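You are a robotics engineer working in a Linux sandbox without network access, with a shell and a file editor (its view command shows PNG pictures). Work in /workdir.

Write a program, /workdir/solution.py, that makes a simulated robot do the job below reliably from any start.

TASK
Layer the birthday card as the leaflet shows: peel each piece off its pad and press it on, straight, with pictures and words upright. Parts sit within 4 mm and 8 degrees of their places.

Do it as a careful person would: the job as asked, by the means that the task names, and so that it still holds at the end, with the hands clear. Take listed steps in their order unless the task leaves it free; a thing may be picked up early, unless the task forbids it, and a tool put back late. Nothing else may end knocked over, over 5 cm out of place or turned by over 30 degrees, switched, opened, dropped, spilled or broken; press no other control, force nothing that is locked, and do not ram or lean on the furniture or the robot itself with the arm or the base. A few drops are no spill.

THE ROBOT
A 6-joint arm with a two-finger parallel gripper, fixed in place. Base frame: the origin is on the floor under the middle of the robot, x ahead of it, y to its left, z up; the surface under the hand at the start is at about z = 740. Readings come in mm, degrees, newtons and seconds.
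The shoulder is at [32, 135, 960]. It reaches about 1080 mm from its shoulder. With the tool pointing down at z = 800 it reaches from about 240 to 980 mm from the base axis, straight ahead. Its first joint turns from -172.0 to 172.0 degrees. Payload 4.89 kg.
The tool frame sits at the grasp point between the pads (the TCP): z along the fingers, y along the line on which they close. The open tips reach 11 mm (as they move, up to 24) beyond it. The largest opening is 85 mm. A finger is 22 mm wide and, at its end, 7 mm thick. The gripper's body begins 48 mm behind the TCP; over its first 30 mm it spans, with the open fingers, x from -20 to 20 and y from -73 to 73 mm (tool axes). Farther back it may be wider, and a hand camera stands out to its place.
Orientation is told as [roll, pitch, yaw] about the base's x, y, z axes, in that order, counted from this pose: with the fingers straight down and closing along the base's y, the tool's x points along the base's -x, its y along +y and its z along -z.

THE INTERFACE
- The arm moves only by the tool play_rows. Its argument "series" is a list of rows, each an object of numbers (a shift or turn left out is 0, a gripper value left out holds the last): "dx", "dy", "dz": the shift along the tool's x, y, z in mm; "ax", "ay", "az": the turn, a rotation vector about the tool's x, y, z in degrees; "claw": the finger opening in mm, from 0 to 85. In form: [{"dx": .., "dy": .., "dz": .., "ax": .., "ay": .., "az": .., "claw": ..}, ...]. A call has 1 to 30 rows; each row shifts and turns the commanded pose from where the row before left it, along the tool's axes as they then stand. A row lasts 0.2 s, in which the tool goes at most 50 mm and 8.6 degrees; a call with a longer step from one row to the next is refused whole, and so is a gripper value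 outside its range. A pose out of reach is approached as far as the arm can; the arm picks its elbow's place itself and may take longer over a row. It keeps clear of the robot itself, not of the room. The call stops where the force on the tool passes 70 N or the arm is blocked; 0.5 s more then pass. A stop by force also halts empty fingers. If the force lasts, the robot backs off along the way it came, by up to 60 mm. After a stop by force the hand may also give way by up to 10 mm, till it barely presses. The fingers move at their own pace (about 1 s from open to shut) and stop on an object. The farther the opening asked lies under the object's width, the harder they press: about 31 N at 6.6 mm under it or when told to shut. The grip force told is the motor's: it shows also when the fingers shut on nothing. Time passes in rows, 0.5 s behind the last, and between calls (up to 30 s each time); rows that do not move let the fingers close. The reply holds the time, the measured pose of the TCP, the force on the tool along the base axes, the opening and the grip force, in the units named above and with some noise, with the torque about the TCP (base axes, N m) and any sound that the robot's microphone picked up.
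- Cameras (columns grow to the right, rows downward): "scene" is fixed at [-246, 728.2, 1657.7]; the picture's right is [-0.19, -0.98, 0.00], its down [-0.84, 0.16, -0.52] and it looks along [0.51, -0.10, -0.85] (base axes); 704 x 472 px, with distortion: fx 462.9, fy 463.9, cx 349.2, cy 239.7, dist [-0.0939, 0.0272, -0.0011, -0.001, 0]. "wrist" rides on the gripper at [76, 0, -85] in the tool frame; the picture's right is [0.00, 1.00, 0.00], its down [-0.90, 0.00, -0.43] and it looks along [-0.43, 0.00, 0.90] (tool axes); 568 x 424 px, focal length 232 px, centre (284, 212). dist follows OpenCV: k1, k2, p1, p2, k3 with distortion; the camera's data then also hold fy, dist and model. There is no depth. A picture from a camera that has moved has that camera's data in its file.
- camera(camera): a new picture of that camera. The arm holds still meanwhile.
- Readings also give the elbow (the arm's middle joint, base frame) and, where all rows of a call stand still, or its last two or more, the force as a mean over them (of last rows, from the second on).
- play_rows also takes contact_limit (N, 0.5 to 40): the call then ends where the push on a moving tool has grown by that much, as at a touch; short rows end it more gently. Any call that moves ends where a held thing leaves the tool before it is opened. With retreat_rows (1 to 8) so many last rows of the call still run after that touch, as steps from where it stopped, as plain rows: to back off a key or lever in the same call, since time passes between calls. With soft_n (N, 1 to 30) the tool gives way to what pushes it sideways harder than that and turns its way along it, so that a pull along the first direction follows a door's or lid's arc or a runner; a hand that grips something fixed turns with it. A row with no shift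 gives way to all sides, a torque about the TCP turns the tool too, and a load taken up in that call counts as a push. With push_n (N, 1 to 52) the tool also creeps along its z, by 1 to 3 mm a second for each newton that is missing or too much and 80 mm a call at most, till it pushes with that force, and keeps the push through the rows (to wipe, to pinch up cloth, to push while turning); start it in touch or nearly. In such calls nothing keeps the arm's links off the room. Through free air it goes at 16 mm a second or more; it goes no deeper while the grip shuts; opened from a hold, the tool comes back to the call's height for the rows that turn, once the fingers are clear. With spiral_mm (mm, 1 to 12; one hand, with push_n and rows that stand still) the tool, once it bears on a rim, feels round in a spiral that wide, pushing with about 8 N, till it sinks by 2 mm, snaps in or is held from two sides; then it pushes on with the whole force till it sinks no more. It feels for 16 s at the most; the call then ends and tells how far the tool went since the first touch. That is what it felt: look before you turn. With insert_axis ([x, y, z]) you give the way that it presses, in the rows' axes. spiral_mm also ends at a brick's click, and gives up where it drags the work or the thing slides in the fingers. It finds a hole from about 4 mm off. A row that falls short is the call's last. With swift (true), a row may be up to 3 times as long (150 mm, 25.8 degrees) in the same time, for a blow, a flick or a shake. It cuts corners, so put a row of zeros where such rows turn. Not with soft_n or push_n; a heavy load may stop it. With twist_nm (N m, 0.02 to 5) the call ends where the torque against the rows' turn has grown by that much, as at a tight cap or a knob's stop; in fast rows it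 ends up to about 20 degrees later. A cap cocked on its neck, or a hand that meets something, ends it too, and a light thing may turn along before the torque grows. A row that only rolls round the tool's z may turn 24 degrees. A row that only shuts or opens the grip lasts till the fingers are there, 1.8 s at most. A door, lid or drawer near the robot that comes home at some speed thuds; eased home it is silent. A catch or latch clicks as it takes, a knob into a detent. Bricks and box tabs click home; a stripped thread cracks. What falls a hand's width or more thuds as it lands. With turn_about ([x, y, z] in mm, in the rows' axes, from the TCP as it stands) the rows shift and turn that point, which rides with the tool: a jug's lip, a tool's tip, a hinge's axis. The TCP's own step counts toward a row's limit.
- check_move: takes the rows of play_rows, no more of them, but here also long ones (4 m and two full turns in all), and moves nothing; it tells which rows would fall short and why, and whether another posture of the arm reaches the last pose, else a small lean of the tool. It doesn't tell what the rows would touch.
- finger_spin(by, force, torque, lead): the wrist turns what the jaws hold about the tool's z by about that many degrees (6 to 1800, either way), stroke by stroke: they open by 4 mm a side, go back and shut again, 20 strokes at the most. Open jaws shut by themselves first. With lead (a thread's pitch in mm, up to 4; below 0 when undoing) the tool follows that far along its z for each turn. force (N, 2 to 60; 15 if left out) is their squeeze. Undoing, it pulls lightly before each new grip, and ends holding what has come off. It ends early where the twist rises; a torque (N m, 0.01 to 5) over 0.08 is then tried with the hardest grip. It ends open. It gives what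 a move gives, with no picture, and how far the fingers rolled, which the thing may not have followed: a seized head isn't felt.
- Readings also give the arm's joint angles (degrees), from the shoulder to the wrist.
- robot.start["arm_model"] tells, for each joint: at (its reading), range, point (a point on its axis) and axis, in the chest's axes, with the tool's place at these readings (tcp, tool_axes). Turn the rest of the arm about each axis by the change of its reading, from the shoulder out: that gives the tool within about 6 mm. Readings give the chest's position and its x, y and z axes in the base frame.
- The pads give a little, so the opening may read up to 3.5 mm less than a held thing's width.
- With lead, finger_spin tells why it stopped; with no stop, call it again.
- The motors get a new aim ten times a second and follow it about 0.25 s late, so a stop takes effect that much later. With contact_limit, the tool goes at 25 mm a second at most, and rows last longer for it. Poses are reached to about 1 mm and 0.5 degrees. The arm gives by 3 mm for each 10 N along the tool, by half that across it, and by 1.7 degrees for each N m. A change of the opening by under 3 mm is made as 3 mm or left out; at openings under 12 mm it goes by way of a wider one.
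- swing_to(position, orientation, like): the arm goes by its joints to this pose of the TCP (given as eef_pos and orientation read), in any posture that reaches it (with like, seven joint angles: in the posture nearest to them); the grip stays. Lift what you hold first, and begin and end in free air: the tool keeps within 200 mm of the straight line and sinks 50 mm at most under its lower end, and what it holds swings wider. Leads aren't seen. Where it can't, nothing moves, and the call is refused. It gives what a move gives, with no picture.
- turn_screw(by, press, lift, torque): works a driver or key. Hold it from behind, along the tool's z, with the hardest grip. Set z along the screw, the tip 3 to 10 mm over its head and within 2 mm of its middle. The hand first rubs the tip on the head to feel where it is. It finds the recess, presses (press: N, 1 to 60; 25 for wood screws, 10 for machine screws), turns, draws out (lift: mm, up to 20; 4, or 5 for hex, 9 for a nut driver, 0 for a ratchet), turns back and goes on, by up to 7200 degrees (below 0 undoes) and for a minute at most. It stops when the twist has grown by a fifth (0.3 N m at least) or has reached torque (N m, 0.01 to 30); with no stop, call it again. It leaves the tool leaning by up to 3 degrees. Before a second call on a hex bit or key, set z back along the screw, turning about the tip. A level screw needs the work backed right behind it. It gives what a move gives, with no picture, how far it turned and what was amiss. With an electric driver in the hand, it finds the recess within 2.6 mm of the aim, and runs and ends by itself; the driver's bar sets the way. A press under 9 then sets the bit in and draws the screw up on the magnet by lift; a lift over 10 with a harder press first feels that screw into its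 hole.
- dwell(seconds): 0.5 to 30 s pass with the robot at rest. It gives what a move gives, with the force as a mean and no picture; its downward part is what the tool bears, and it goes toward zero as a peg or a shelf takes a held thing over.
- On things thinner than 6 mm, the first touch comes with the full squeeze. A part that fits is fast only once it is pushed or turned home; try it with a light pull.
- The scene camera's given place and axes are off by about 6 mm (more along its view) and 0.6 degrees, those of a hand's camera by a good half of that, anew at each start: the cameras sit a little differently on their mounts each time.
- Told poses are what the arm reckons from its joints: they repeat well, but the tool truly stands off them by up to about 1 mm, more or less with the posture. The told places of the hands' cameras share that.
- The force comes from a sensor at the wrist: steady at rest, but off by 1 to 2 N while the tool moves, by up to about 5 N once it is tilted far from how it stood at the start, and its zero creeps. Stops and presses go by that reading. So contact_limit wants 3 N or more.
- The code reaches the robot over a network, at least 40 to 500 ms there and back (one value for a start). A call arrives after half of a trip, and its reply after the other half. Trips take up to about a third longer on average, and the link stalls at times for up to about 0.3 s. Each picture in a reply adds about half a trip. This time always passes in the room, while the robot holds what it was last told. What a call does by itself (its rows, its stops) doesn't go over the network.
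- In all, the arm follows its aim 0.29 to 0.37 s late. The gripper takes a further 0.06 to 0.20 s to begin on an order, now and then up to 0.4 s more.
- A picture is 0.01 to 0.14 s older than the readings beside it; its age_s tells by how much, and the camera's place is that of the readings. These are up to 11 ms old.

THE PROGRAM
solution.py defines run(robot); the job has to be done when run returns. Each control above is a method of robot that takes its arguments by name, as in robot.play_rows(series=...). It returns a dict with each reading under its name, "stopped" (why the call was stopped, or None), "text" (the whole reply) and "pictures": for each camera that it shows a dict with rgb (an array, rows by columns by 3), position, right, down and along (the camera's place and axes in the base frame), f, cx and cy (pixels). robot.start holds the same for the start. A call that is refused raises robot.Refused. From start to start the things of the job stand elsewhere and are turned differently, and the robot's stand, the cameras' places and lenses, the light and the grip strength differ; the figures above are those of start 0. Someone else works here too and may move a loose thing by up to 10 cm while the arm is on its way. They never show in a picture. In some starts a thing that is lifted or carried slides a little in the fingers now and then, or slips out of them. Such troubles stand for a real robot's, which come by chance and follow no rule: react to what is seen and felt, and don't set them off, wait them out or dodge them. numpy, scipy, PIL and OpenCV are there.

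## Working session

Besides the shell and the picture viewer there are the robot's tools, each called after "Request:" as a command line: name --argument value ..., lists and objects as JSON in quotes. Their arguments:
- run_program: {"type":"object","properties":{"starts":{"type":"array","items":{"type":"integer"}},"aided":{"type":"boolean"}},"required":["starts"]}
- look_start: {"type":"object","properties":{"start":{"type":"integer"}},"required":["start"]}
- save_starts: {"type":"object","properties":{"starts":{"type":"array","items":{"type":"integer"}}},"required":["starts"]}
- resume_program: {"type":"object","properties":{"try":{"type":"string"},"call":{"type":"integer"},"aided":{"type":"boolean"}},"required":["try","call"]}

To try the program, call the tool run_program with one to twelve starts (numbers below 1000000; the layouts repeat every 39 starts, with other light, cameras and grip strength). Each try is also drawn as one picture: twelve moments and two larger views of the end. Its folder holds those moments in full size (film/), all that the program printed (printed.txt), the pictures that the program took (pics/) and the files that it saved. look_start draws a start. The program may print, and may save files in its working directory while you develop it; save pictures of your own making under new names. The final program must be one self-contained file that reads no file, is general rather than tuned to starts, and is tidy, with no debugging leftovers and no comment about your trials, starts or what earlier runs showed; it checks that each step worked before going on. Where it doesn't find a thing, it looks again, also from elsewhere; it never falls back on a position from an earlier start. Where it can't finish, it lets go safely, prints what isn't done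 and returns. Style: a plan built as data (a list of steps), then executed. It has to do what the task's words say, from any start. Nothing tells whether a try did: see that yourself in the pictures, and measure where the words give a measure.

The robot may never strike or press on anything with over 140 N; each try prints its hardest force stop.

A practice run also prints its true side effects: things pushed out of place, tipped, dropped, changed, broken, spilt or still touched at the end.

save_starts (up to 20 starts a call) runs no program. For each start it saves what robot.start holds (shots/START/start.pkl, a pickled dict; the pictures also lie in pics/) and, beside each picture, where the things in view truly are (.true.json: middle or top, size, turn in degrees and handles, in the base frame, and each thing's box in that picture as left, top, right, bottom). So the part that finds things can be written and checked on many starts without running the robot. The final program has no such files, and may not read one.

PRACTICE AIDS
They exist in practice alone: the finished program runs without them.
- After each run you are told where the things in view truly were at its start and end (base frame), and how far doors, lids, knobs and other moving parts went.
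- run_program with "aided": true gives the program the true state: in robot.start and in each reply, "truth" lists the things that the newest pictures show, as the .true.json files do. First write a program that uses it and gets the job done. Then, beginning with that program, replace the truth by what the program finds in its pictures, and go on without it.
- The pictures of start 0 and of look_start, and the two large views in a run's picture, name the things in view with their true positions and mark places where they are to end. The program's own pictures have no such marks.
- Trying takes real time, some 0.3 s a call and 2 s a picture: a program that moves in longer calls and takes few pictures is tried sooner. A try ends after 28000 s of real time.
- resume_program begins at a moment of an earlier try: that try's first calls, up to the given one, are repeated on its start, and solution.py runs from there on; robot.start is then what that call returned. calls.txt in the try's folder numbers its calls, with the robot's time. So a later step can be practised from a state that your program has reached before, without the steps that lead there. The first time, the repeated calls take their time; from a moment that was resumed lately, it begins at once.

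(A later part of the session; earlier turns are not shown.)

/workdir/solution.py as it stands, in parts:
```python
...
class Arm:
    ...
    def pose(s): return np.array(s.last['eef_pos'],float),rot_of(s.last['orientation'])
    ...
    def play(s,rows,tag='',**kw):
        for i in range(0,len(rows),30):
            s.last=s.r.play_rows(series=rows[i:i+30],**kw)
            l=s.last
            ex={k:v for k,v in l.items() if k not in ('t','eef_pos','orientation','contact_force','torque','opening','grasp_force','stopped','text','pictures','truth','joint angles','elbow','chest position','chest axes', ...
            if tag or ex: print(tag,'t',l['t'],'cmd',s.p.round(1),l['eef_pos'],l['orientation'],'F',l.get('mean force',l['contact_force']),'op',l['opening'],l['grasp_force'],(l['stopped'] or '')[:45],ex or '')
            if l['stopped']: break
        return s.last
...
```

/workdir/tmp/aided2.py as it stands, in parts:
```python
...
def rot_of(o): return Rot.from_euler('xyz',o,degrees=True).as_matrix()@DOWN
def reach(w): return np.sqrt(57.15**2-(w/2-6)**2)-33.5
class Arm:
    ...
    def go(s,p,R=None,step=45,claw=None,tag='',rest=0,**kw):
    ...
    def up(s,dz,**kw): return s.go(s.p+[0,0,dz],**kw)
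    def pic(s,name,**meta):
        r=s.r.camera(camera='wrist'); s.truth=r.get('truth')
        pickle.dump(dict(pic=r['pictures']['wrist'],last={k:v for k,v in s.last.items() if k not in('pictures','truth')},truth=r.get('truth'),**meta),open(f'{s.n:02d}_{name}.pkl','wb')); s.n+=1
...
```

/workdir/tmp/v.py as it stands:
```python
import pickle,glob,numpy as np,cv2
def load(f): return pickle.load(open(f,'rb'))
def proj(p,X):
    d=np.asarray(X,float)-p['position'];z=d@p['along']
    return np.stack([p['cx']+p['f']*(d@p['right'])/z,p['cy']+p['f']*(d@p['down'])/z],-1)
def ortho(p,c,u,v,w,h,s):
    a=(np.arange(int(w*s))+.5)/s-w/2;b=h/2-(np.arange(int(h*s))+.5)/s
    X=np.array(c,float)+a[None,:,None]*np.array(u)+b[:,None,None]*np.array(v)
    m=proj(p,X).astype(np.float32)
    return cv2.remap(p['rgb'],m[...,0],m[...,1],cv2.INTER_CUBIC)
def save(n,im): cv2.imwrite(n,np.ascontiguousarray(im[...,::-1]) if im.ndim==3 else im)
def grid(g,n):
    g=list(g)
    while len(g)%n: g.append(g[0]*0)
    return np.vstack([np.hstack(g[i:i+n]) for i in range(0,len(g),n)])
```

Request:
run_program --starts '[16,14,15,0,27,31]' --aided true

```text
start 16: the program ran to its end; ended at 670 s after 354 calls; force stops 0; side effects: none; picture: runs/018_start16/film.png
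truly, at the start (base frame, mm): floral mat middle [560.0, 505.0, 766.0], turned -90.0 degrees; dandelion tile middle [660.0, 505.0, 766.0], turned -90.0 degrees; floral mat middle [560.0, 587.0, 766.0], turned -90.0 degrees; dandelion tile middle [660.0, 587.0, 766.0], turned -90.0 degrees; floral mat middle [560.0, 669.0, 766.0], turned -90.0 degrees; dandelion tile middle [660.0, 669.0, 766.0], turned -90.0 degrees; mug topper middle [660.0, 75.0, 766.0], turned -90.0 degrees; purple butterfly topper middle [660.0, 155.0, 766.0], turned -90.0 degrees; yellow butterfly topper middle [660.0, -5.0, 766.0], turned -90.0 degrees; champagne foil strip middle [720.0, 405.0, 766.0], turned -90.0 degrees; sentiment strip middle [720.0, 255.0, 766.0], turned -90.0 degrees; paper rose middle [560.0, 155.0, 769.0], turned -90.0 degrees; paper rose middle [560.0, 95.0, 769.0], turned -90.0 degrees; resin bow middle [560.0, 15.0, 768.0], turned -90.0 degrees
truly, at the end (base frame, mm): floral mat middle [587.0, 274.0, 763.0], turned -90.0 degrees; dandelion tile middle [588.0, 273.0, 767.0], turned -90.0 degrees; floral mat middle [588.0, 330.0, 763.0], turned -90.0 degrees; dandelion tile middle [587.0, 330.0, 767.0], turned -90.0 degrees; floral mat middle [588.0, 385.0, 763.0], turned -90.0 degrees; dandelion tile middle [587.0, 386.0, 767.0], turned -89.0 degrees; mug topper middle [587.0, 330.0, 771.0], turned -90.0 degrees; purple butterfly topper middle [581.0, 386.0, 771.0], turned -90.0 degrees; yellow butterfly topper middle [581.0, 274.0, 771.0], turned -90.0 degrees; champagne foil strip middle [534.0, 330.0, 763.0], turned -90.0 degrees; sentiment strip middle [534.0, 330.0, 767.0], turned -90.0 degrees; paper rose middle [534.0, 345.0, 773.0], turned -95.0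 degrees; paper rose middle [534.0, 257.0, 765.0], turned -90.0 degrees; resin bow middle [627.0, 330.0, 765.0], turned -90.0 degrees; penciled card blank middle [575.0, 330.0, 760.0], turned -90.0 degrees; card making board middle [630.0, 330.0, 752.0], turned -90.0 degrees
> rose [-0.0, -1.0, 765.0] [51.0, -1.0, 821.0] 0.0 0

start 14: the program ran to its end; ended at 535 s after 364 calls; force stops 0; side effects: none; picture: runs/018_start14/film.png
truly, at the start (base frame, mm): floral mat middle [145.0, 788.0, 766.0], turned -45.0 degrees; dandelion tile middle [216.0, 859.0, 766.0], turned -45.0 degrees; floral mat middle [87.0, 846.0, 766.0], turned -45.0 degrees; dandelion tile middle [158.0, 917.0, 766.0], turned -45.0 degrees; floral mat middle [29.0, 904.0, 766.0], turned -45.0 degrees; dandelion tile middle [100.0, 975.0, 766.0], turned -45.0 degrees; mug topper middle [519.0, 555.0, 766.0], turned -45.0 degrees; purple butterfly topper middle [463.0, 612.0, 766.0], turned -45.0 degrees; yellow butterfly topper middle [576.0, 499.0, 766.0], turned -45.0 degrees; champagne foil strip middle [329.0, 831.0, 766.0], turned -45.0 degrees; sentiment strip middle [435.0, 725.0, 766.0], turned -45.0 degrees; paper rose middle [392.0, 541.0, 769.0], turned -45.0 degrees; paper rose middle [435.0, 499.0, 769.0], turned -45.0 degrees; resin bow middle [491.0, 442.0, 768.0], turned -45.0 degrees; penciled card blank middle [279.0, 675.0, 760.0], turned -45.0 degrees; card making board middle [318.0, 714.0, 752.0], turned -45.0 degrees
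truly, at the end (base frame, mm): floral mat middle [326.0, 645.0, 763.0], turned -45.0 degrees; dandelion tile middle [327.0, 645.0, 767.0], turned -45.0 degrees; floral mat middle [288.0, 684.0, 763.0], turned -45.0 degrees; dandelion tile middle [288.0, 685.0, 767.0], turned -45.0 degrees; floral mat middle [249.0, 723.0, 763.0], turned -45.0 degrees; dandelion tile middle [248.0, 724.0, 767.0], turned -45.0 degrees; mug topper middle [288.0, 684.0, 771.0], turned -45.0 degrees; purple butterfly topper middle [244.0, 719.0, 771.0], turned -45.0 degrees; yellow butterfly topper middle [324.0, 640.0, 771.0], turned -45.0 degrees; champagne foil strip middle [250.0, 647.0, 763.0], turned -45.0 degrees; sentiment strip middle [250.0, 647.0, 767.0], turned -45.0 degrees; paper rose middle [200.0, 699.0, 765.0], turned -45.0 degrees; paper rose middle [302.0, 595.0, 765.0], turned -45.0 degrees; resin bow middle [317.0, 713.0, 765.0], turned -45.0 degrees; penciled card blank middle [280.0, 676.0, 760.0], turned -45.0 degrees; card making board middle [318.0, 714.0, 752.0], turned -45.0 degrees

start 15: the program ran to its end; ended at 525 s after 354 calls; force stops 0; side effects: none; picture: runs/018_start15/film.png
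truly, at the start (base frame, mm): floral mat middle [216.0, 718.0, 766.0], turned -45.0 degrees; dandelion tile middle [286.0, 788.0, 766.0], turned -45.0 degrees; floral mat middle [158.0, 776.0, 766.0], turned -45.0 degrees; dandelion tile middle [228.0, 846.0, 766.0], turned -45.0 degrees; floral mat middle [100.0, 834.0, 766.0], turned -45.0 degrees; dandelion tile middle [170.0, 904.0, 766.0], turned -45.0 degrees; mug topper middle [590.0, 484.0, 766.0], turned -45.0 degrees; purple butterfly topper middle [534.0, 541.0, 766.0], turned -45.0 degrees; yellow butterfly topper middle [647.0, 428.0, 766.0], turned -45.0 degrees; champagne foil strip middle [400.0, 760.0, 766.0], turned -45.0 degrees; sentiment strip middle [506.0, 654.0, 766.0], turned -45.0 degrees; paper rose middle [463.0, 470.0, 769.0], turned -45.0 degrees; paper rose middle [506.0, 428.0, 769.0], turned -45.0 degrees; resin bow middle [562.0, 371.0, 768.0], turned -45.0 degrees
truly, at the end (base frame, mm): floral mat middle [400.0, 574.0, 763.0], turned -45.0 degrees; dandelion tile middle [399.0, 574.0, 767.0], turned -45.0 degrees; floral mat middle [359.0, 613.0, 763.0], turned -45.0 degrees; dandelion tile middle [358.0, 613.0, 767.0], turned -45.0 degrees; floral mat middle [319.0, 653.0, 763.0], turned -45.0 degrees; dandelion tile middle [320.0, 653.0, 767.0], turned -45.0 degrees; mug topper middle [359.0, 613.0, 771.0], turned -45.0 degrees; purple butterfly topper middle [315.0, 648.0, 771.0], turned -45.0 degrees; yellow butterfly topper middle [395.0, 570.0, 771.0], turned -45.0 degrees; champagne foil strip middle [321.0, 576.0, 763.0], turned -45.0 degrees; sentiment strip middle [321.0, 576.0, 767.0], turned -45.0 degrees; paper rose middle [270.0, 628.0, 765.0], turned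 -46.0 degrees; paper rose middle [373.0, 524.0, 765.0], turned -45.0 degrees; resin bow middle [388.0, 642.0, 765.0], turned -45.0 degrees; penciled card blank middle [350.0, 605.0, 760.0], turned -45.0 degrees; card making board middle [389.0, 644.0, 752.0], turned -45.0 degrees

start 0: the program ran to its end; ended at 622 s after 357 calls; force stops 0; side effects: bc rose1 is still touched; picture: runs/018_start0/film.png
truly, at the start (base frame, mm): floral mat middle [110.0, 753.0, 766.0], turned -45.0 degrees; dandelion tile middle [180.0, 824.0, 766.0], turned -45.0 degrees; floral mat middle [52.0, 811.0, 766.0], turned -45.0 degrees; dandelion tile middle [122.0, 882.0, 766.0], turned -45.0 degrees; floral mat middle [-6.0, 869.0, 766.0], turned -45.0 degrees; dandelion tile middle [64.0, 940.0, 766.0], turned -45.0 degrees; mug topper middle [484.0, 520.0, 766.0], turned -45.0 degrees; purple butterfly topper middle [428.0, 576.0, 766.0], turned -45.0 degrees; yellow butterfly topper middle [541.0, 463.0, 766.0], turned -45.0 degrees; champagne foil strip middle [293.0, 795.0, 766.0], turned -45.0 degrees; sentiment strip middle [400.0, 689.0, 766.0], turned -45.0 degrees; paper rose middle [357.0, 506.0, 769.0], turned -45.0 degrees; paper rose middle [400.0, 463.0, 769.0], turned -45.0 degrees; resin bow middle [456.0, 407.0, 768.0], turned -45.0 degrees
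truly, at the end (base frame, mm): floral mat middle [292.0, 608.0, 763.0], turned -45.0 degrees; dandelion tile middle [292.0, 608.0, 767.0], turned -45.0 degrees; floral mat middle [252.0, 647.0, 763.0], turned -45.0 degrees; dandelion tile middle [252.0, 646.0, 767.0], turned -45.0 degrees; floral mat middle [211.0, 688.0, 763.0], turned -45.0 degrees; dandelion tile middle [213.0, 687.0, 767.0], turned -45.0 degrees; mug topper middle [253.0, 647.0, 771.0], turned -45.0 degrees; purple butterfly topper middle [208.0, 683.0, 771.0], turned -45.0 degrees; yellow butterfly topper middle [289.0, 603.0, 771.0], turned -45.0 degrees; champagne foil strip middle [215.0, 610.0, 763.0], turned -45.0 degrees; sentiment strip middle [214.0, 610.0, 767.0], turned -45.0 degrees; paper rose middle [163.0, 661.0, 765.0], turned -45.0 degrees; paper rose middle [282.0, 678.0, 1027.0], turned 46.0 degrees; resin bow middle [281.0, 675.0, 765.0], turned -45.0 degrees; penciled card blank middle [244.0, 640.0, 760.0], turned -45.0 degrees; card making board middle [283.0, 679.0, 752.0], turned -45.0 degrees
> rose [-0.2, 0.0, 765.0] [50.7, -1.4, 821.0] 0.0 6

start 27: the program ran to its end; ended at 589 s after 374 calls; force stops 0; side effects: none; picture: runs/018_start27/film.png
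truly, at the start (base frame, mm): floral mat middle [74.0, 788.0, 766.0], turned -45.0 degrees; dandelion tile middle [145.0, 859.0, 766.0], turned -45.0 degrees; floral mat middle [16.0, 846.0, 766.0], turned -45.0 degrees; dandelion tile middle [87.0, 917.0, 766.0], turned -45.0 degrees; floral mat middle [-42.0, 904.0, 766.0], turned -45.0 degrees; dandelion tile middle [29.0, 975.0, 766.0], turned -45.0 degrees; mug topper middle [449.0, 555.0, 766.0], turned -45.0 degrees; purple butterfly topper middle [392.0, 612.0, 766.0], turned -45.0 degrees; yellow butterfly topper middle [506.0, 499.0, 766.0], turned -45.0 degrees; champagne foil strip middle [258.0, 831.0, 766.0], turned -45.0 degrees; sentiment strip middle [364.0, 725.0, 766.0], turned -45.0 degrees; paper rose middle [322.0, 541.0, 769.0], turned -45.0 degrees; paper rose middle [364.0, 499.0, 769.0], turned -45.0 degrees; resin bow middle [421.0, 442.0, 768.0], turned -45.0 degrees; penciled card blank middle [209.0, 675.0, 760.0], turned -45.0 degrees; card making board middle [247.0, 714.0, 752.0], turned -45.0 degrees
truly, at the end (base frame, mm): floral mat middle [257.0, 645.0, 763.0], turned -45.0 degrees; dandelion tile middle [258.0, 644.0, 767.0], turned -45.0 degrees; floral mat middle [218.0, 684.0, 763.0], turned -45.0 degrees; dandelion tile middle [218.0, 683.0, 767.0], turned -45.0 degrees; floral mat middle [177.0, 724.0, 763.0], turned -45.0 degrees; dandelion tile middle [178.0, 722.0, 767.0], turned -45.0 degrees; mug topper middle [217.0, 684.0, 771.0], turned -45.0 degrees; purple butterfly topper middle [175.0, 718.0, 771.0], turned -45.0 degrees; yellow butterfly topper middle [253.0, 640.0, 771.0], turned -44.0 degrees; champagne foil strip middle [180.0, 646.0, 763.0],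 turned -45.0 degrees; sentiment strip middle [181.0, 646.0, 767.0], turned -45.0 degrees; paper rose middle [204.0, 588.0, 765.0], turned -19.0 degrees; paper rose middle [391.0, 519.0, 759.0], turned -39.0 degrees; resin bow middle [246.0, 712.0, 765.0], turned -45.0 degrees; penciled card blank middle [209.0, 675.0, 760.0], turned -45.0 degrees; card making board middle [248.0, 714.0, 752.0], turned -45.0 degrees
> purple [0.8, 0.4, 771.0] [2.2, 0.4, 771.0] 0.0 0 
> rose [-0.6, -0.7, 765.0] [50.3, -0.7, 821.0] 2.0 0 
> LOST rose [([2.1, 10.5, -32.7], 6.0, 54, 16.8, 0.0), ([2.1, 10.4, -36.9], 6.0, 54, 16.8, 0.2), ([161.0, 11.0, -37.9], 4.0, 32, 16.8, 0.0), ([160.7, 11.7, -24.0], 4.0, 32, 16.8, 0.1)] tcp [73.1, -96.2, 788.3] [([234.0, -84.7, 764.0], 4.0, 32), ([236.8, -59.2, 765.0], 6.0, 54)]
> MOVED rose [234.0, -84.7, 0.0] 4.0 32 [754.0, 773.0]
> LOST rose [([-1.6, -0.9, -24.4], -9.0, 34, 16.8, 0.0), ([-0.4, 4.5, -32.1], 0.0, 90, 16.8, 0.1), ([2.8, 6.4, -31.6], -11.0, 110, 16.8, 0.0), ([2.7, -1.6, -23.4], -13.0, 149, 17.1, 0.4)] tcp [73.0, -96.0, 788.5] [([75.6, -97.4, 767.0], -13.0, 149), ([239.7, -36.6, 759.0], 6.0, 0)]
> MOVED rose [58.6, -120.0, 0.0] 26.0 149 [754.0, 776.0]

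start 31: the program ran to its end; ended at 533 s after 354 calls; force stops 0; side effects: bc rose1 is still touched; picture: runs/018_start31/film.png
truly, at the start (base frame, mm): floral mat middle [560.0, 505.0, 766.0], turned -90.0 degrees; dandelion tile middle [660.0, 505.0, 766.0], turned -90.0 degrees; floral mat middle [560.0, 587.0, 766.0], turned -90.0 degrees; dandelion tile middle [660.0, 587.0, 766.0], turned -90.0 degrees; floral mat middle [560.0, 669.0, 766.0], turned -90.0 degrees; dandelion tile middle [660.0, 669.0, 766.0], turned -90.0 degrees; mug topper middle [660.0, 75.0, 766.0], turned -90.0 degrees; purple butterfly topper middle [660.0, 155.0, 766.0], turned -90.0 degrees; yellow butterfly topper middle [660.0, -5.0, 766.0], turned -90.0 degrees; champagne foil strip middle [720.0, 405.0, 766.0], turned -90.0 degrees; sentiment strip middle [720.0, 255.0, 766.0], turned -90.0 degrees; paper rose middle [560.0, 155.0, 769.0], turned -90.0 degrees; paper rose middle [560.0, 95.0, 769.0], turned -90.0 degrees; resin bow middle [560.0, 15.0, 768.0], turned -90.0 degrees; penciled card blank middle [575.0, 330.0, 760.0], turned -90.0 degrees; card making board middle [630.0, 330.0, 752.0], turned -90.0 degrees
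truly, at the end (base frame, mm): floral mat middle [588.0, 274.0, 763.0], turned -89.0 degrees; dandelion tile middle [588.0, 273.0, 767.0], turned -90.0 degrees; floral mat middle [588.0, 329.0, 763.0], turned -90.0 degrees; dandelion tile middle [587.0, 329.0, 767.0], turned -90.0 degrees; floral mat middle [587.0, 386.0, 763.0], turned -90.0 degrees; dandelion tile middle [586.0, 386.0, 767.0], turned -90.0 degrees; mug topper middle [588.0, 330.0, 771.0], turned -90.0 degrees; purple butterfly topper middle [580.0, 386.0, 771.0], turned -89.0 degrees; yellow butterfly topper middle [581.0, 273.0, 771.0], turned -90.0 degrees; champagne foil strip middle [533.0, 329.0, 763.0], turned -90.0 degrees; sentiment strip middle [534.0, 329.0, 767.0], turned -90.0 degrees; paper rose middle [534.0, 402.0, 765.0], turned -90.0 degrees; paper rose middle [629.0, 329.0, 1026.0], turned 1.0 degrees; resin bow middle [627.0, 329.0, 765.0], turned -90.0 degrees; penciled card blank middle [575.0, 330.0, 760.0], turned -90.0 degrees; card making board middle [630.0, 330.0, 752.0], turned -90.0 degrees
> rose [-1.0, 0.0, 765.0] [50.0, -2.0, 820.0] 2.0 31
```

```bash
cd /workdir; cat > tmp/a.py <<'E'
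import sys; sys.path.insert(0,'tmp')
from v import *
ims=[]
for s in (16,0,27,31):
    for f in sorted(glob.glob(f'runs/018_start{s}/*done_rose.pkl'))[:2]:
        ims.append(cv2.resize(load(f)['pic']['rgb'][60:320,154:414],None,fx=1.7,fy=1.7,interpolation=cv2.INTER_CUBIC))
save('tmp/o.png',grid(ims,4))
E
python tmp/a.py; for s in 16 0 27; do sed 's/np.float64//g; s/, \[(\[.*//' runs/018_start$s/log.txt; done
```

```text
('floral', 0, 'floor', (755.4), 'op', (56.1, 17.0), 'rel', [0.0, 0.0, 763.0], 'end', [0.0, 0.0, 763.0], 0.0, 0, 'top', (765.6), 9.09
('floral', 0, 'floor', (755.4), 'op', (56.1, 16.8), 'rel', [0.0, 0.0, 763.0], 'end', [0.0, 0.0, 763.0], 0.0, 0, 'top', (765.3), 9.28
('floral', 0, 'floor', (755.2), 'op', (56.1, 17.2), 'rel', [1.0, -0.0, 763.0], 'end', [1.0, -0.0, 763.0], 0.0, 0, 'top', (765.5), 8.59
('dand', 0, 'floor', (755.5), 'op', (48.1, 20.5), 'rel', [0.0, 0.0, 767.0], 'end', [0.0, 0.0, 767.0], 0.0, 0, 'top', (769.5), 8.87
('dand', 0, 'floor', (755.2), 'op', (48.1, 17.4), 'rel', [0.0, 0.0, 767.0], 'end', [-0.0, -1.0, 767.0], 0.0, 0, 'top', (769.6), 8.69
('dand', 0, 'floor', (755.4), 'op', (48.1, 17.4), 'rel', [0.0, 0.0, 767.0], 'end', [0.0, 0.0, 767.0], 0.0, 0, 'top', (769.6), 8.24
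('purple', 0, 'floor', (755.4), 'op', (26.0, 20.2), 'rel', [0.0, 0.0, 771.0], 'end', [1.0, -0.0, 771.0], 0.0, 0, 'top', (773.4), 8.42
('mug', 0, 'floor', (755.4), 'op', (38.9, 17.1), 'rel', [0.0, 0.0, 771.0], 'end', [0.0, 0.0, 771.0], 0.0, 0, 'top', (773.2), 8.77
('yellow', 0, 'floor', (755.5), 'op', (26.0, 17.2), 'rel', [0.0, 0.0, 771.0], 'end', [0.0, 0.0, 771.0], 0.0, 0, 'top', (773.5), 9.1
('foil', 0, 'floor', (755.5), 'op', (26.0, 16.5), 'rel', [0.0, 0.0, 763.0], 'end', [0.0, 0.0, 763.0], 0.0, 0, 'top', (765.4), 8.89
('sent', 0, 'floor', (755.4), 'op', (18.9, 20.3), 'rel', [-1.0, 0.0, 767.0], 'end', [-1.0, 0.0, 767.0], 0.0, 0, 'top', (769.5), 8.98
('bow', 0, 'floor', (755.4), 'op', (38.9, 16.8), 'rel', [0.0, 1.0, 765.0], 'end', [0.0, 1.0, 765.0], 0.0, 0, 'top', (768.8), 8.09
('rose', 0, 'floor', (755.4), 'op', (19.1, 17.4), 'rel', [-0.0, -1.0, 765.0], 'end', [51.0, -1.0, 821.0], 0.0, 0, 'top', (770.2), 8.1
('rose', 0, 'floor', (755.4), 'op', (19.1, 21.3), 'rel', [0.0, 0.0, 765.0], 'end', [0.0, 0.0, 765.0], 0.0, 0, 'top', (770.4), 9.44
('floral', 0, 'floor', (755.3), 'op', (56.0, 17.9), 'rel', [-0.2, 0.8, 763.0], 'end', [-0.2, 0.8, 763.0], 0.0, 0, 'top', (765.6), 8.57
('floral', 0, 'floor', (755.4), 'op', (56.0, 17.9), 'rel', [-0.0, 0.1, 763.0], 'end', [-0.0, 0.1, 763.0], 0.0, 0, 'top', (765.4), 8.75
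('floral', 0, 'floor', (755.6), 'op', (56.0, 17.7), 'rel', [-1.3, -0.6, 763.0], 'end', [-1.3, -0.6, 763.0], 0.0, 0, 'top', (765.7), 8.88
('dand', 0, 'floor', (755.3), 'op', (48.0, 17.1), 'rel', [-0.2, -0.6, 767.0], 'end', [0.5, 0.1, 767.0], 0.0, 0, 'top', (769.5), 8.96
('dand', 0, 'floor', (755.3), 'op', (48.0, 17.2), 'rel', [0.7, -0.6, 767.0], 'end', [0.7, -0.6, 767.0], 0.0, 0, 'top', (769.4), 8.77
('dand', 8, 'floor', (755.5), 'op', (42.0, 17.7), 'rel', [0.1, 0.8, 767.0], 'end', [0.1, 0.8, 767.0], 0.0, 0, 'top', (769.5), 8.96
('purple', 0, 'floor', (755.5), 'op', (26.0, 17.3), 'rel', [-1.3, -0.3, 771.0], 'end', [-1.3, -0.3, 771.0], 0.0, 0, 'top', (773.4), 8.32
('mug', 0, 'floor', (755.3), 'op', (38.8, 18.0), 'rel', [-0.0, 0.1, 771.0], 'end', [-0.0, 0.1, 771.0], 0.0, 0, 'top', (773.4), 8.2
('yellow', 0, 'floor', (755.5), 'op', (26.0, 17.1), 'rel', [0.5, 0.4, 771.0], 'end', [0.5, 0.4, 771.0], 0.0, 0, 'top', (773.4), 9.24
('foil', 0, 'floor', (755.5), 'op', (26.0, 16.7), 'rel', [-0.0, 0.7, 763.0], 'end', [-0.0, 0.7, 763.0], 0.0, 0, 'top', (765.6), 9.13
('sent', 0, 'floor', (755.2), 'op', (19.2, 17.6), 'rel', [-0.8, 0.0, 767.0], 'end', [-0.8, 0.0, 767.0], 0.0, 0, 'top', (769.6), 10.43
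('bow', 0, 'floor', (755.5), 'op', (38.8, 16.7), 'rel', [0.7, 0.4, 765.0], 'end', [0.7, 0.4, 765.0], 0.0, 0, 'top', (768.8), 9.09
('rose', 0, 'floor', (755.5), 'op', (19.2, 17.4), 'rel', [0.1, 0.0, 765.0], 'end', [0.1, 0.0, 765.0], 0.0, 0, 'top', (770.7), 9.62
('rose', 0, 'floor', (755.5), 'op', (19.2, 17.4), 'rel', [-0.2, 0.0, 765.0], 'end', [50.7, -1.4, 821.0], 0.0, 6, 'top', (770.6), 9.79
('floral', 0, 'floor', (755.0), 'op', (56.0, 19.8), 'rel', [-0.9, 0.1, 763.0], 'end', [-0.9, 0.1, 763.0], 0.0, 0, 'top', (765.1), 8.81
('floral', 0, 'floor', (754.9), 'op', (56.0, 19.7), 'rel', [-0.0, 0.1, 763.0], 'end', [-0.0, 0.1, 763.0], 0.0, 0, 'top', (765.1), 8.02
('floral', 0, 'floor', (755.2), 'op', (56.0, 20.2), 'rel', [-1.3, 0.8, 763.0], 'end', [-1.3, 0.8, 763.0], 0.0, 0, 'top', (765.3), 8.44
('dand', 0, 'floor', (755.0), 'op', (48.1, 19.8), 'rel', [1.2, 0.8, 767.0], 'end', [0.5, 1.5, 767.0], 0.0, 0, 'top', (769.2), 8.03
('dand', 4, 'floor', (755.1), 'op', (42.0, 20.1), 'rel', [-0.0, 0.1, 767.0], 'end', [-0.0, 0.1, 767.0], 0.0, 0, 'top', (769.2), 8.83
('dand', 24, 'floor', (755.4), 'op', (42.0, 20.2), 'rel', [0.1, -0.6, 767.0], 'end', [0.1, -0.6, 767.0], 0.0, 0, 'top', (769.2), 8.83
('purple', 0, 'floor', (755.2), 'op', (26.1, 20.0), 'rel', [0.8, 0.4, 771.0], 'end', [2.2, 0.4, 771.0], 0.0, 0, 'top', (773.1), 8.24
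('mug', 0, 'floor', (755.4), 'op', (38.9, 20.8), 'rel', [0.7, 0.8, 771.0], 'end', [-0.0, 0.1, 771.0], 0.0, 0, 'top', (773.2), 9.05
('yellow', 0, 'floor', (755.1), 'op', (26.1, 20.0), 'rel', [0.5, 0.4, 771.0], 'end', [0.5, 0.4, 771.0], 0.0, 0, 'top', (773.3), 8.54
('foil', 0, 'floor', (755.3), 'op', (26.1, 19.8), 'rel', [0.7, 0.0, 763.0], 'end', [0.7, 0.0, 763.0], 0.0, 0, 'top', (765.3), 9.21
('sent', 0, 'floor', (755.3), 'op', (18.8, 20.5), 'rel', [1.4, 0.7, 767.0], 'end', [0.7, 0.0, 767.0], 0.0, 0, 'top', (769.2), 9.06
('bow', 0, 'floor', (755.6), 'op', (38.9, 20.8), 'rel', [0.7, 0.4, 765.0], 'end', [0.7, 0.4, 765.0], 0.0, 0, 'top', (768.9), 8.1
('rose', 0, 'floor', (755.3), 'op', (19.7, 20.3), 'rel', [-0.6, -0.7, 765.0], 'end', [50.3, -0.7, 821.0], 2.0, 0, 'top', (770.1), 8.73
```

View /workdir/tmp/o.png

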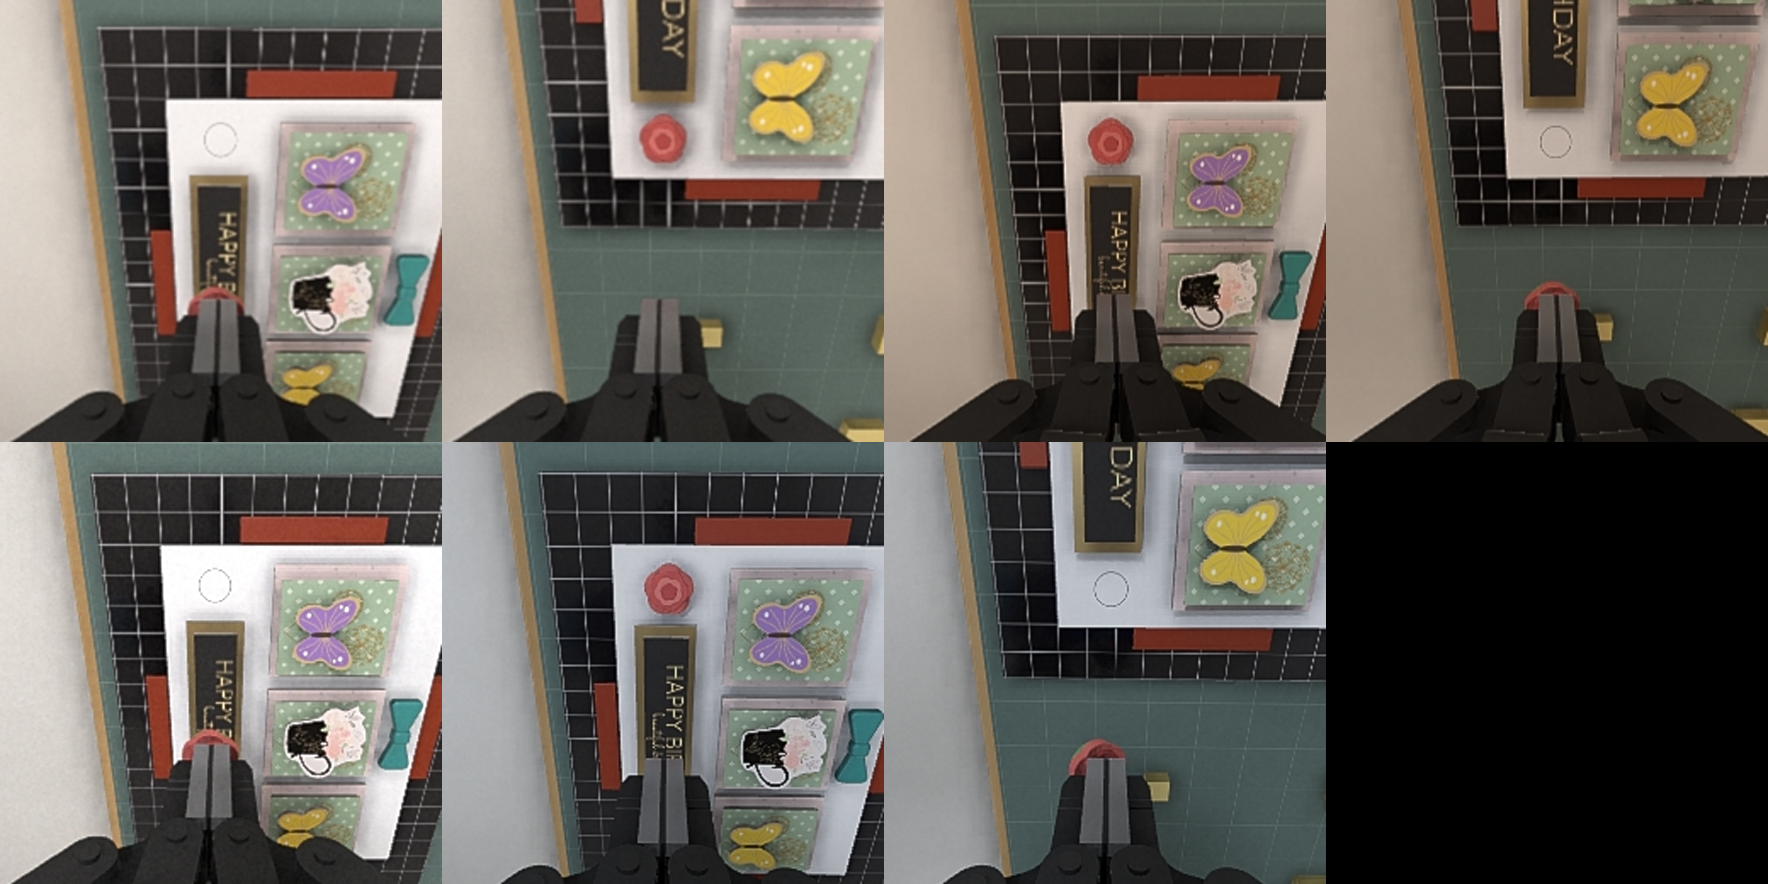

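```bash
cd /workdir; cat tmp/aided2.py | sed '/^PLAN=/,$d' > tmp/base2.py; cp tmp/base2.py solution.py; cat >> solution.py <<'E'
def run(robot):
    a=Arm(robot); a.pic('x')
    f=[t for t in a.truth if 'blank' in t['name']][0]
    y=f['yaw']; u=np.array([np.cos(np.radians(y)),np.sin(np.radians(y)),0]); v=np.array([-u[1],u[0],0])
    c=np.array(f['centre']); c[2]=0
    P=lambda a,b,z: c+a*u+b*v+[0,0,z]
    B=lambda d: np.round([d@u,d@v,d[2]]).astype(int).tolist()
    def near(name,p): return min([t for t in a.last['truth'] if name in t['name']],key=lambda t:np.linalg.norm((t['centre']-p)[:2]))
    R=rot_of([0,0,y])
    for name,at,d,half,z in [('rose',(-73,-41),1,10,764.5),('rose',(73,-41),1,10,764.5),('bow',(0,52),-1,8,765),('sent',(0,-41),1,9.5,766.5),('purple',(-56,6),1,13,770.5),('mug',(0,12),1,19.5,770.5),('yellow',(56,6),1,13,770.5)]:
        s=P(at[0],at[1]-d*(half+9),z+reach(0))
        a.go(s+[0,0,20],R,claw=0); a.go(s,step=5,rest=1); out=[]
        for i in range(12):
            a.go(a.p+d*v*1.5,rest=3); F=a.last.get('mean force',a.last['contact_force'])
            out.append((round(float(np.array(F)@v),1),B(np.array(near(name,a.p)['centre'])-P(*at,0))[1]))
            if abs(out[-1][0])>7 or abs(out[-1][1])>4: break
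        t=near(name,a.p); print(name,out,t['tilt'],B(np.array(near('blank',a.p)['centre'])-c))
        a.go(a.p-d*v*5,step=3); a.up(20)
E
cp solution.py tmp/pushtest.py
```

```text
(no output)
```

Request:
resume_program --try "018_start14" --call 364 --aided true

```text
start 14: the program ran to its end; ended at 634 s after 68 calls; force stops 0; side effects: none; picture: runs/019_start14/film.png
truly, at the start (base frame, mm): floral mat middle [145.0, 788.0, 766.0], turned -45.0 degrees; dandelion tile middle [216.0, 859.0, 766.0], turned -45.0 degrees; floral mat middle [87.0, 846.0, 766.0], turned -45.0 degrees; dandelion tile middle [158.0, 917.0, 766.0], turned -45.0 degrees; floral mat middle [29.0, 904.0, 766.0], turned -45.0 degrees; dandelion tile middle [100.0, 975.0, 766.0], turned -45.0 degrees; mug topper middle [519.0, 555.0, 766.0], turned -45.0 degrees; purple butterfly topper middle [463.0, 612.0, 766.0], turned -45.0 degrees; yellow butterfly topper middle [576.0, 499.0, 766.0], turned -45.0 degrees; champagne foil strip middle [329.0, 831.0, 766.0], turned -45.0 degrees; sentiment strip middle [435.0, 725.0, 766.0], turned -45.0 degrees; paper rose middle [392.0, 541.0, 769.0], turned -45.0 degrees; paper rose middle [435.0, 499.0, 769.0], turned -45.0 degrees; resin bow middle [491.0, 442.0, 768.0], turned -45.0 degrees; penciled card blank middle [279.0, 675.0, 760.0], turned -45.0 degrees; card making board middle [318.0, 714.0, 752.0], turned -45.0 degrees
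truly, at the end (base frame, mm): floral mat middle [330.0, 649.0, 763.0], turned -44.0 degrees; dandelion tile middle [330.0, 649.0, 767.0], turned -44.0 degrees; floral mat middle [292.0, 689.0, 763.0], turned -46.0 degrees; dandelion tile middle [292.0, 689.0, 767.0], turned -45.0 degrees; floral mat middle [249.0, 723.0, 763.0], turned -45.0 degrees; dandelion tile middle [251.0, 728.0, 767.0], turned -44.0 degrees; mug topper middle [292.0, 689.0, 771.0], turned -45.0 degrees; purple butterfly topper middle [248.0, 723.0, 771.0], turned -44.0 degrees; yellow butterfly topper middle [327.0, 644.0, 771.0], turned -44.0 degrees; champagne foil strip middle [254.0, 651.0, 763.0], turned -45.0 degrees; sentiment strip middle [254.0, 651.0, 767.0], turned -45.0 degrees; paper rose middle [203.0, 702.0, 765.0], turned -46.0 degrees; paper rose middle [307.0, 600.0, 765.0], turned -46.0 degrees; resin bow middle [317.0, 714.0, 765.0], turned -46.0 degrees; penciled card blank middle [279.0, 676.0, 760.0], turned -45.0 degrees; card making board middle [318.0, 714.0, 752.0], turned -45.0 degrees
rose [(0.7, 1), (0.4, 1), (0.1, 2), (0.0, 4), (0.4, 5)] 0 [0, 0, 760]
rose [(0.3, -1), (0.0, 0), (0.5, 1), (0.5, 3), (0.1, 4), (0.1, 6)] 0 [0, 0, 760]
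bow [(0.7, 0), (0.7, 0), (0.8, -1), (1.4, -3), (4.5, -3), (1.9, -5)] 0 [0, -1, 760]
sent [(0.2, -1), (0.2, -1), (0.2, 1), (0.4, 2), (0.3, 4), (0.1, 5)] 0 [-1, -1, 760]
purple [(0.4, -1), (-2.0, -1), (0.3, 2), (0.2, 3), (-0.1, 5)] 0 [-1, -1, 760]
mug [(0.3, -1), (-0.1, -1), (-2.7, -1), (-1.4, 3), (-0.0, 4), (-0.3, 6)] 0 [-1, -1, 760]
yellow [(0.6, -1), (-1.2, -1), (0.4, 2), (0.3, 3), (0.5, 5)] 0 [-1, -1, 760]
```

```bash
cd /workdir; cp tmp/base2.py solution.py; cat >> solution.py <<'E'
def run(robot):
    a=Arm(robot); a.pic('x')
    f=[t for t in a.truth if 'blank' in t['name']][0]
    y=f['yaw']; u=np.array([np.cos(np.radians(y)),np.sin(np.radians(y)),0]); v=np.array([-u[1],u[0],0])
    c=np.array(f['centre']); c[2]=0
    P=lambda a,b,z: c+a*u+b*v+[0,0,z]
    show=lambda: print([(t['name'][:3]+t['name'][-2:],int(t['centre'][2]),t['tilt']) for t in a.last['truth']])
    R=rot_of([0,0,y]); m=np.array([t for t in a.truth if 'mug' in t['name']][0]['centre'])
    s=m+[0,0,-1.3+reach(39)]
    a.go(s+[0,0,20],R,claw=46); a.go(s,step=3,rest=1); a.play([{'claw':42},{'claw':36}])
    a.up(8,step=.7); show(); a.up(130,step=4)
    a.go(a.p,rot_of([0,-60,y]),rest=8); show()
E
cp solution.py tmp/tilttest.py
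```

```text
(no output)
```

Request:
resume_program --try "018_start14" --call 364 --aided true

```text
start 14: the program ran to its end; ended at 558 s after 8 calls; force stops 0; side effects: bc mug is still touched; picture: runs/020_start14/film.png
truly, at the start (base frame, mm): floral mat middle [145.0, 788.0, 766.0], turned -45.0 degrees; dandelion tile middle [216.0, 859.0, 766.0], turned -45.0 degrees; floral mat middle [87.0, 846.0, 766.0], turned -45.0 degrees; dandelion tile middle [158.0, 917.0, 766.0], turned -45.0 degrees; floral mat middle [29.0, 904.0, 766.0], turned -45.0 degrees; dandelion tile middle [100.0, 975.0, 766.0], turned -45.0 degrees; mug topper middle [519.0, 555.0, 766.0], turned -45.0 degrees; purple butterfly topper middle [463.0, 612.0, 766.0], turned -45.0 degrees; yellow butterfly topper middle [576.0, 499.0, 766.0], turned -45.0 degrees; champagne foil strip middle [329.0, 831.0, 766.0], turned -45.0 degrees; sentiment strip middle [435.0, 725.0, 766.0], turned -45.0 degrees; paper rose middle [392.0, 541.0, 769.0], turned -45.0 degrees; paper rose middle [435.0, 499.0, 769.0], turned -45.0 degrees; resin bow middle [491.0, 442.0, 768.0], turned -45.0 degrees; penciled card blank middle [279.0, 675.0, 760.0], turned -45.0 degrees; card making board middle [318.0, 714.0, 752.0], turned -45.0 degrees
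truly, at the end (base frame, mm): floral mat middle [326.0, 645.0, 763.0], turned -45.0 degrees; dandelion tile middle [327.0, 645.0, 767.0], turned -45.0 degrees; floral mat middle [288.0, 684.0, 763.0], turned -45.0 degrees; dandelion tile middle [288.0, 685.0, 767.0], turned -45.0 degrees; floral mat middle [249.0, 723.0, 763.0], turned -45.0 degrees; dandelion tile middle [248.0, 724.0, 767.0], turned -45.0 degrees; mug topper middle [301.0, 672.0, 918.0], turned -46.0 degrees; purple butterfly topper middle [244.0, 719.0, 771.0], turned -45.0 degrees; yellow butterfly topper middle [324.0, 640.0, 771.0], turned -45.0 degrees; champagne foil strip middle [250.0, 647.0, 763.0], turned -45.0 degrees; sentiment strip middle [250.0, 647.0, 767.0], turned -45.0 degrees; paper rose middle [200.0, 699.0, 765.0], turned -45.0 degrees; paper rose middle [302.0, 595.0, 765.0], turned -45.0 degrees; resin bow middle [317.0, 713.0, 765.0], turned -45.0 degrees; penciled card blank middle [280.0, 676.0, 760.0], turned -45.0 degrees; card making board middle [318.0, 714.0, 752.0], turned -45.0 degrees
[('float', 763, 0), ('danle', 767, 0), ('float', 763, 0), ('danle', 767, 0), ('float', 763, 0), ('danle', 767, 0), ('muger', 780, 0), ('purer', 771, 0), ('yeler', 771, 0), ('chaip', 763, 0), ('senip', 767, 0), ('papse', 765, 0), ('papse', 765, 0), ('resow', 765, 0), ('pennk', 760, 0), ('carrd', 752, 0)]
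[('float', 763, 0), ('danle', 767, 0), ('float', 763, 0), ('danle', 767, 0), ('float', 763, 0), ('danle', 767, 0), ('muger', 918, 60), ('purer', 771, 0), ('yeler', 771, 0), ('chaip', 763, 0), ('senip', 767, 0), ('papse', 765, 0), ('papse', 765, 0), ('resow', 765, 0), ('pennk', 760, 0), ('carrd', 752, 0)]
```

```bash
cd /workdir; cp tmp/base2.py solution.py; cat >> solution.py <<'E'
def run(robot):
    a=Arm(robot); rng=np.random.default_rng(0)
    f=[t for t in robot.start['truth'] if 'foil' in t['name']][0]
    y=f['yaw']; u=np.array([np.cos(np.radians(y)),np.sin(np.radians(y)),0]); v=np.array([-u[1],u[0],0])
    c=np.array(f['centre'])+75*u-90*v; c[2]=0
    P=lambda a,b,z: c+a*u+b*v+[0,0,z]
    def near(name,p): return min([t for t in a.last['truth'] if name in t['name']],key=lambda t:np.linalg.norm((t['centre']-p)[:2]))
    R=rot_of([0,0,y]); a.go(P(150,-55,900),R); a.pic('x'); a.up(-1)
    at=P(175,-70,0); d=P(73,-96,0); res={}
    for k in range(24):
        var='ABC'[k%3]
        t=near('rose',at)
        if t['tilt']>10: print('tilted',t); break
        s=np.r_[t['centre'][:2],t['foot_top_z'][0]+reach(20)+(1.5 if var=='C' else .8)]
        a.go(s+[0,0,18],R,claw=32); a.go(s,step=5,rest=1); a.play([{'claw':23},{'claw':17}]); op=a.last['opening']
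        a.up(10,step=4); a.go(d+[*rng.uniform(-.7,.7,2),a.p[2]],step=20); a.go([*a.p[:2],765+reach(20)],step=5); a.up(-8,step=1,contact_limit=5); at=d
        if var=='C': a.up(-3,step=1,rest=3); top=a.pose()[0][2]-reach(20)
        a.play([{'claw':27}]); a.up(20,step=8)
        if var!='C':
            w=0 if var=='A' else 24; off=0 if var=='A' else -(w/2+3.5)*v
            a.go(d+off+[*rng.uniform(-.7,.7,2),a.p[2]],claw=w,rest=3); a.go([*a.p[:2],774+reach(w)],step=5)
            a.up(-12,step=1,contact_limit=5); top=a.pose()[0][2]-reach(w); a.up(-4,step=1,rest=3); a.go([*a.p[:2],775+reach(w)],step=2,rest=1)
        t=near('rose',d); card=near('blank',d)
        if t['centre'][2]>766 or t['tilt']>2:
            r=['CLING',t['centre'][2],t['tilt'],card['centre'][2]]
            a.up(-3.5,step=1); a.play([{'claw':36}]); a.up(5,step=2); t=near('rose',d); r+=[t['centre'][2],t['tilt']]
        else:
            s=np.r_[t['centre'][:2],764.5+reach(0)]-19*v
            a.go(s+[0,0,12],claw=0,rest=3); a.go(s,step=5,rest=1); a.go(s+1.5*v,rest=3); F0=np.array(a.last['mean force'])@v; r=0
            for i in range(9):
                a.play([{'dy':.5},{},{},{}] if False else [{'dy':.5},{'dz':0},{'dz':0},{'dz':0}]); r=max(r,F0-np.array(a.last['mean force'])@v)
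            r=round(float(r),1); a.p=a.pose()[0]; a.go(a.p-4*v,step=2); a.up(14)
        res.setdefault(var,[]).append((r,round(float(top),1)))
    for k in res: print(k,res[k])
E
```

```text
(no output)
```

Request:
run_program --starts '[31,0]' --aided true

```text
start 31: the program ran to its end; ended at 161 s after 100 calls; force stops 0; side effects: bc rose0 is still touched; picture: runs/021_start31/film.png
truly, at the start (base frame, mm): floral mat middle [560.0, 505.0, 766.0], turned -90.0 degrees; dandelion tile middle [660.0, 505.0, 766.0], turned -90.0 degrees; floral mat middle [560.0, 587.0, 766.0], turned -90.0 degrees; dandelion tile middle [660.0, 587.0, 766.0], turned -90.0 degrees; floral mat middle [560.0, 669.0, 766.0], turned -90.0 degrees; dandelion tile middle [660.0, 669.0, 766.0], turned -90.0 degrees; mug topper middle [660.0, 75.0, 766.0], turned -90.0 degrees; purple butterfly topper middle [660.0, 155.0, 766.0], turned -90.0 degrees; yellow butterfly topper middle [660.0, -5.0, 766.0], turned -90.0 degrees; champagne foil strip middle [720.0, 405.0, 766.0], turned -90.0 degrees; sentiment strip middle [720.0, 255.0, 766.0], turned -90.0 degrees; paper rose middle [560.0, 155.0, 769.0], turned -90.0 degrees; paper rose middle [560.0, 95.0, 769.0], turned -90.0 degrees; resin bow middle [560.0, 15.0, 768.0], turned -90.0 degrees; penciled card blank middle [575.0, 330.0, 760.0], turned -90.0 degrees; card making board middle [630.0, 330.0, 752.0], turned -90.0 degrees
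truly, at the end (base frame, mm): floral mat middle [560.0, 505.0, 766.0], turned -90.0 degrees; dandelion tile middle [660.0, 505.0, 766.0], turned -90.0 degrees; floral mat middle [560.0, 587.0, 766.0], turned -90.0 degrees; dandelion tile middle [660.0, 587.0, 766.0], turned -90.0 degrees; floral mat middle [560.0, 669.0, 766.0], turned -90.0 degrees; dandelion tile middle [660.0, 669.0, 766.0], turned -90.0 degrees; mug topper middle [660.0, 75.0, 766.0], turned -90.0 degrees; purple butterfly topper middle [660.0, 155.0, 766.0], turned -90.0 degrees; champagne foil strip middle [720.0, 405.0, 766.0], turned -90.0 degrees; sentiment strip middle [720.0, 255.0, 766.0], turned -90.0 degrees; paper rose middle [514.0, 256.0, 771.0], turned -88.0 degrees; paper rose middle [560.0, 95.0, 769.0], turned -90.0 degrees; resin bow middle [560.0, 15.0, 768.0], turned -90.0 degrees; penciled card blank middle [575.0, 330.0, 760.0], turned -90.0 degrees; card making board middle [630.0, 330.0, 752.0], turned -90.0 degrees; birthday card leaflet middle [917.0, 342.0, 873.0], turned -91.0 degrees
tilted {'name': 'paper rose', 'centre': [514.0, 256.0, 771.0], 'size': [20.0, 20.0, 9.0], 'yaw': -88.0, 'tilt': 25, 'foot_top_z': [762.0, 780.0]}
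A [(0.3, 770.3), (['CLING', 770.0, 1, 762.0, 771.0, 25], 770.4)]
B [(0.3, 770.3)]
C [(0.4, 762.5)]

start 0: the program ran to its end; ended at 594 s after 335 calls; force stops 0; side effects: none; picture: runs/021_start0/film.png
truly, at the start (base frame, mm): floral mat middle [110.0, 753.0, 766.0], turned -45.0 degrees; dandelion tile middle [180.0, 824.0, 766.0], turned -45.0 degrees; floral mat middle [52.0, 811.0, 766.0], turned -45.0 degrees; dandelion tile middle [122.0, 882.0, 766.0], turned -45.0 degrees; floral mat middle [-6.0, 869.0, 766.0], turned -45.0 degrees; dandelion tile middle [64.0, 940.0, 766.0], turned -45.0 degrees; mug topper middle [484.0, 520.0, 766.0], turned -45.0 degrees; purple butterfly topper middle [428.0, 576.0, 766.0], turned -45.0 degrees; yellow butterfly topper middle [541.0, 463.0, 766.0], turned -45.0 degrees; champagne foil strip middle [293.0, 795.0, 766.0], turned -45.0 degrees; sentiment strip middle [400.0, 689.0, 766.0], turned -45.0 degrees; paper rose middle [357.0, 506.0, 769.0], turned -45.0 degrees; paper rose middle [400.0, 463.0, 769.0], turned -45.0 degrees; resin bow middle [456.0, 407.0, 768.0], turned -45.0 degrees
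truly, at the end (base frame, mm): floral mat middle [110.0, 753.0, 766.0], turned -45.0 degrees; dandelion tile middle [180.0, 824.0, 766.0], turned -45.0 degrees; floral mat middle [52.0, 811.0, 766.0], turned -45.0 degrees; dandelion tile middle [122.0, 882.0, 766.0], turned -45.0 degrees; floral mat middle [-6.0, 869.0, 766.0], turned -45.0 degrees; dandelion tile middle [64.0, 940.0, 766.0], turned -45.0 degrees; mug topper middle [484.0, 520.0, 766.0], turned -45.0 degrees; purple butterfly topper middle [428.0, 576.0, 766.0], turned -45.0 degrees; champagne foil strip middle [293.0, 796.0, 766.0], turned -45.0 degrees; sentiment strip middle [400.0, 689.0, 766.0], turned -45.0 degrees; paper rose middle [266.0, 559.0, 766.0], turned -33.0 degrees; penciled card blank middle [255.0, 656.0, 762.0], turned -37.0 degrees; card making board middle [283.0, 679.0, 752.0], turned -45.0 degrees; birthday card leaflet middle [493.0, 878.0, 873.0], turned -47.0 degrees
tilted {'name': 'paper rose', 'centre': [266.0, 559.0, 766.0], 'size': [20.0, 20.0, 9.0], 'yaw': -33.0, 'tilt': 14, 'foot_top_z': [759.0, 772.0]}
A [(0.7, 770.6), (['CLING', 770.0, 1, 763.0, 767.0, 1], 770.2), (['CLING', 767.0, 1, 761.0, 767.0, 1], 771.8), (['CLING', 767.0, 1, 761.0, 767.0, 1], 772.2), (['CLING', 767.0, 1, 761.0, 767.0, 1], 771.9), (['CLING', 767.0, 0, 762.0, 767.0, 0], 771.8), (['CLING', 766.0, 14, 762.0, 766.0, 14], 771.0)]
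B [(0.6, 770.7), (['CLING', 767.0, 1, 761.0, 772.0, 1], 771.8), (['CLING', 767.0, 1, 761.0, 767.0, 1], 772.2), (['CLING', 767.0, 1, 761.0, 767.0, 1], 772.2), (['CLING', 767.0, 1, 761.0, 767.0, 0], 772.1), (['CLING', 770.0, 2, 762.0, 772.0, 2], 768.5)]
C [(0.4, 762.4), (['CLING', 767.0, 1, 761.0, 767.0, 1], 768.8), (['CLING', 767.0, 1, 761.0, 767.0, 1], 764.5), (['CLING', 767.0, 1, 761.0, 767.0, 1], 763.6), (['CLING', 767.0, 0, 762.0, 767.0, 0], 763.7), (['CLING', 767.0, 0, 762.0, 767.0, 0], 771.8)]
```

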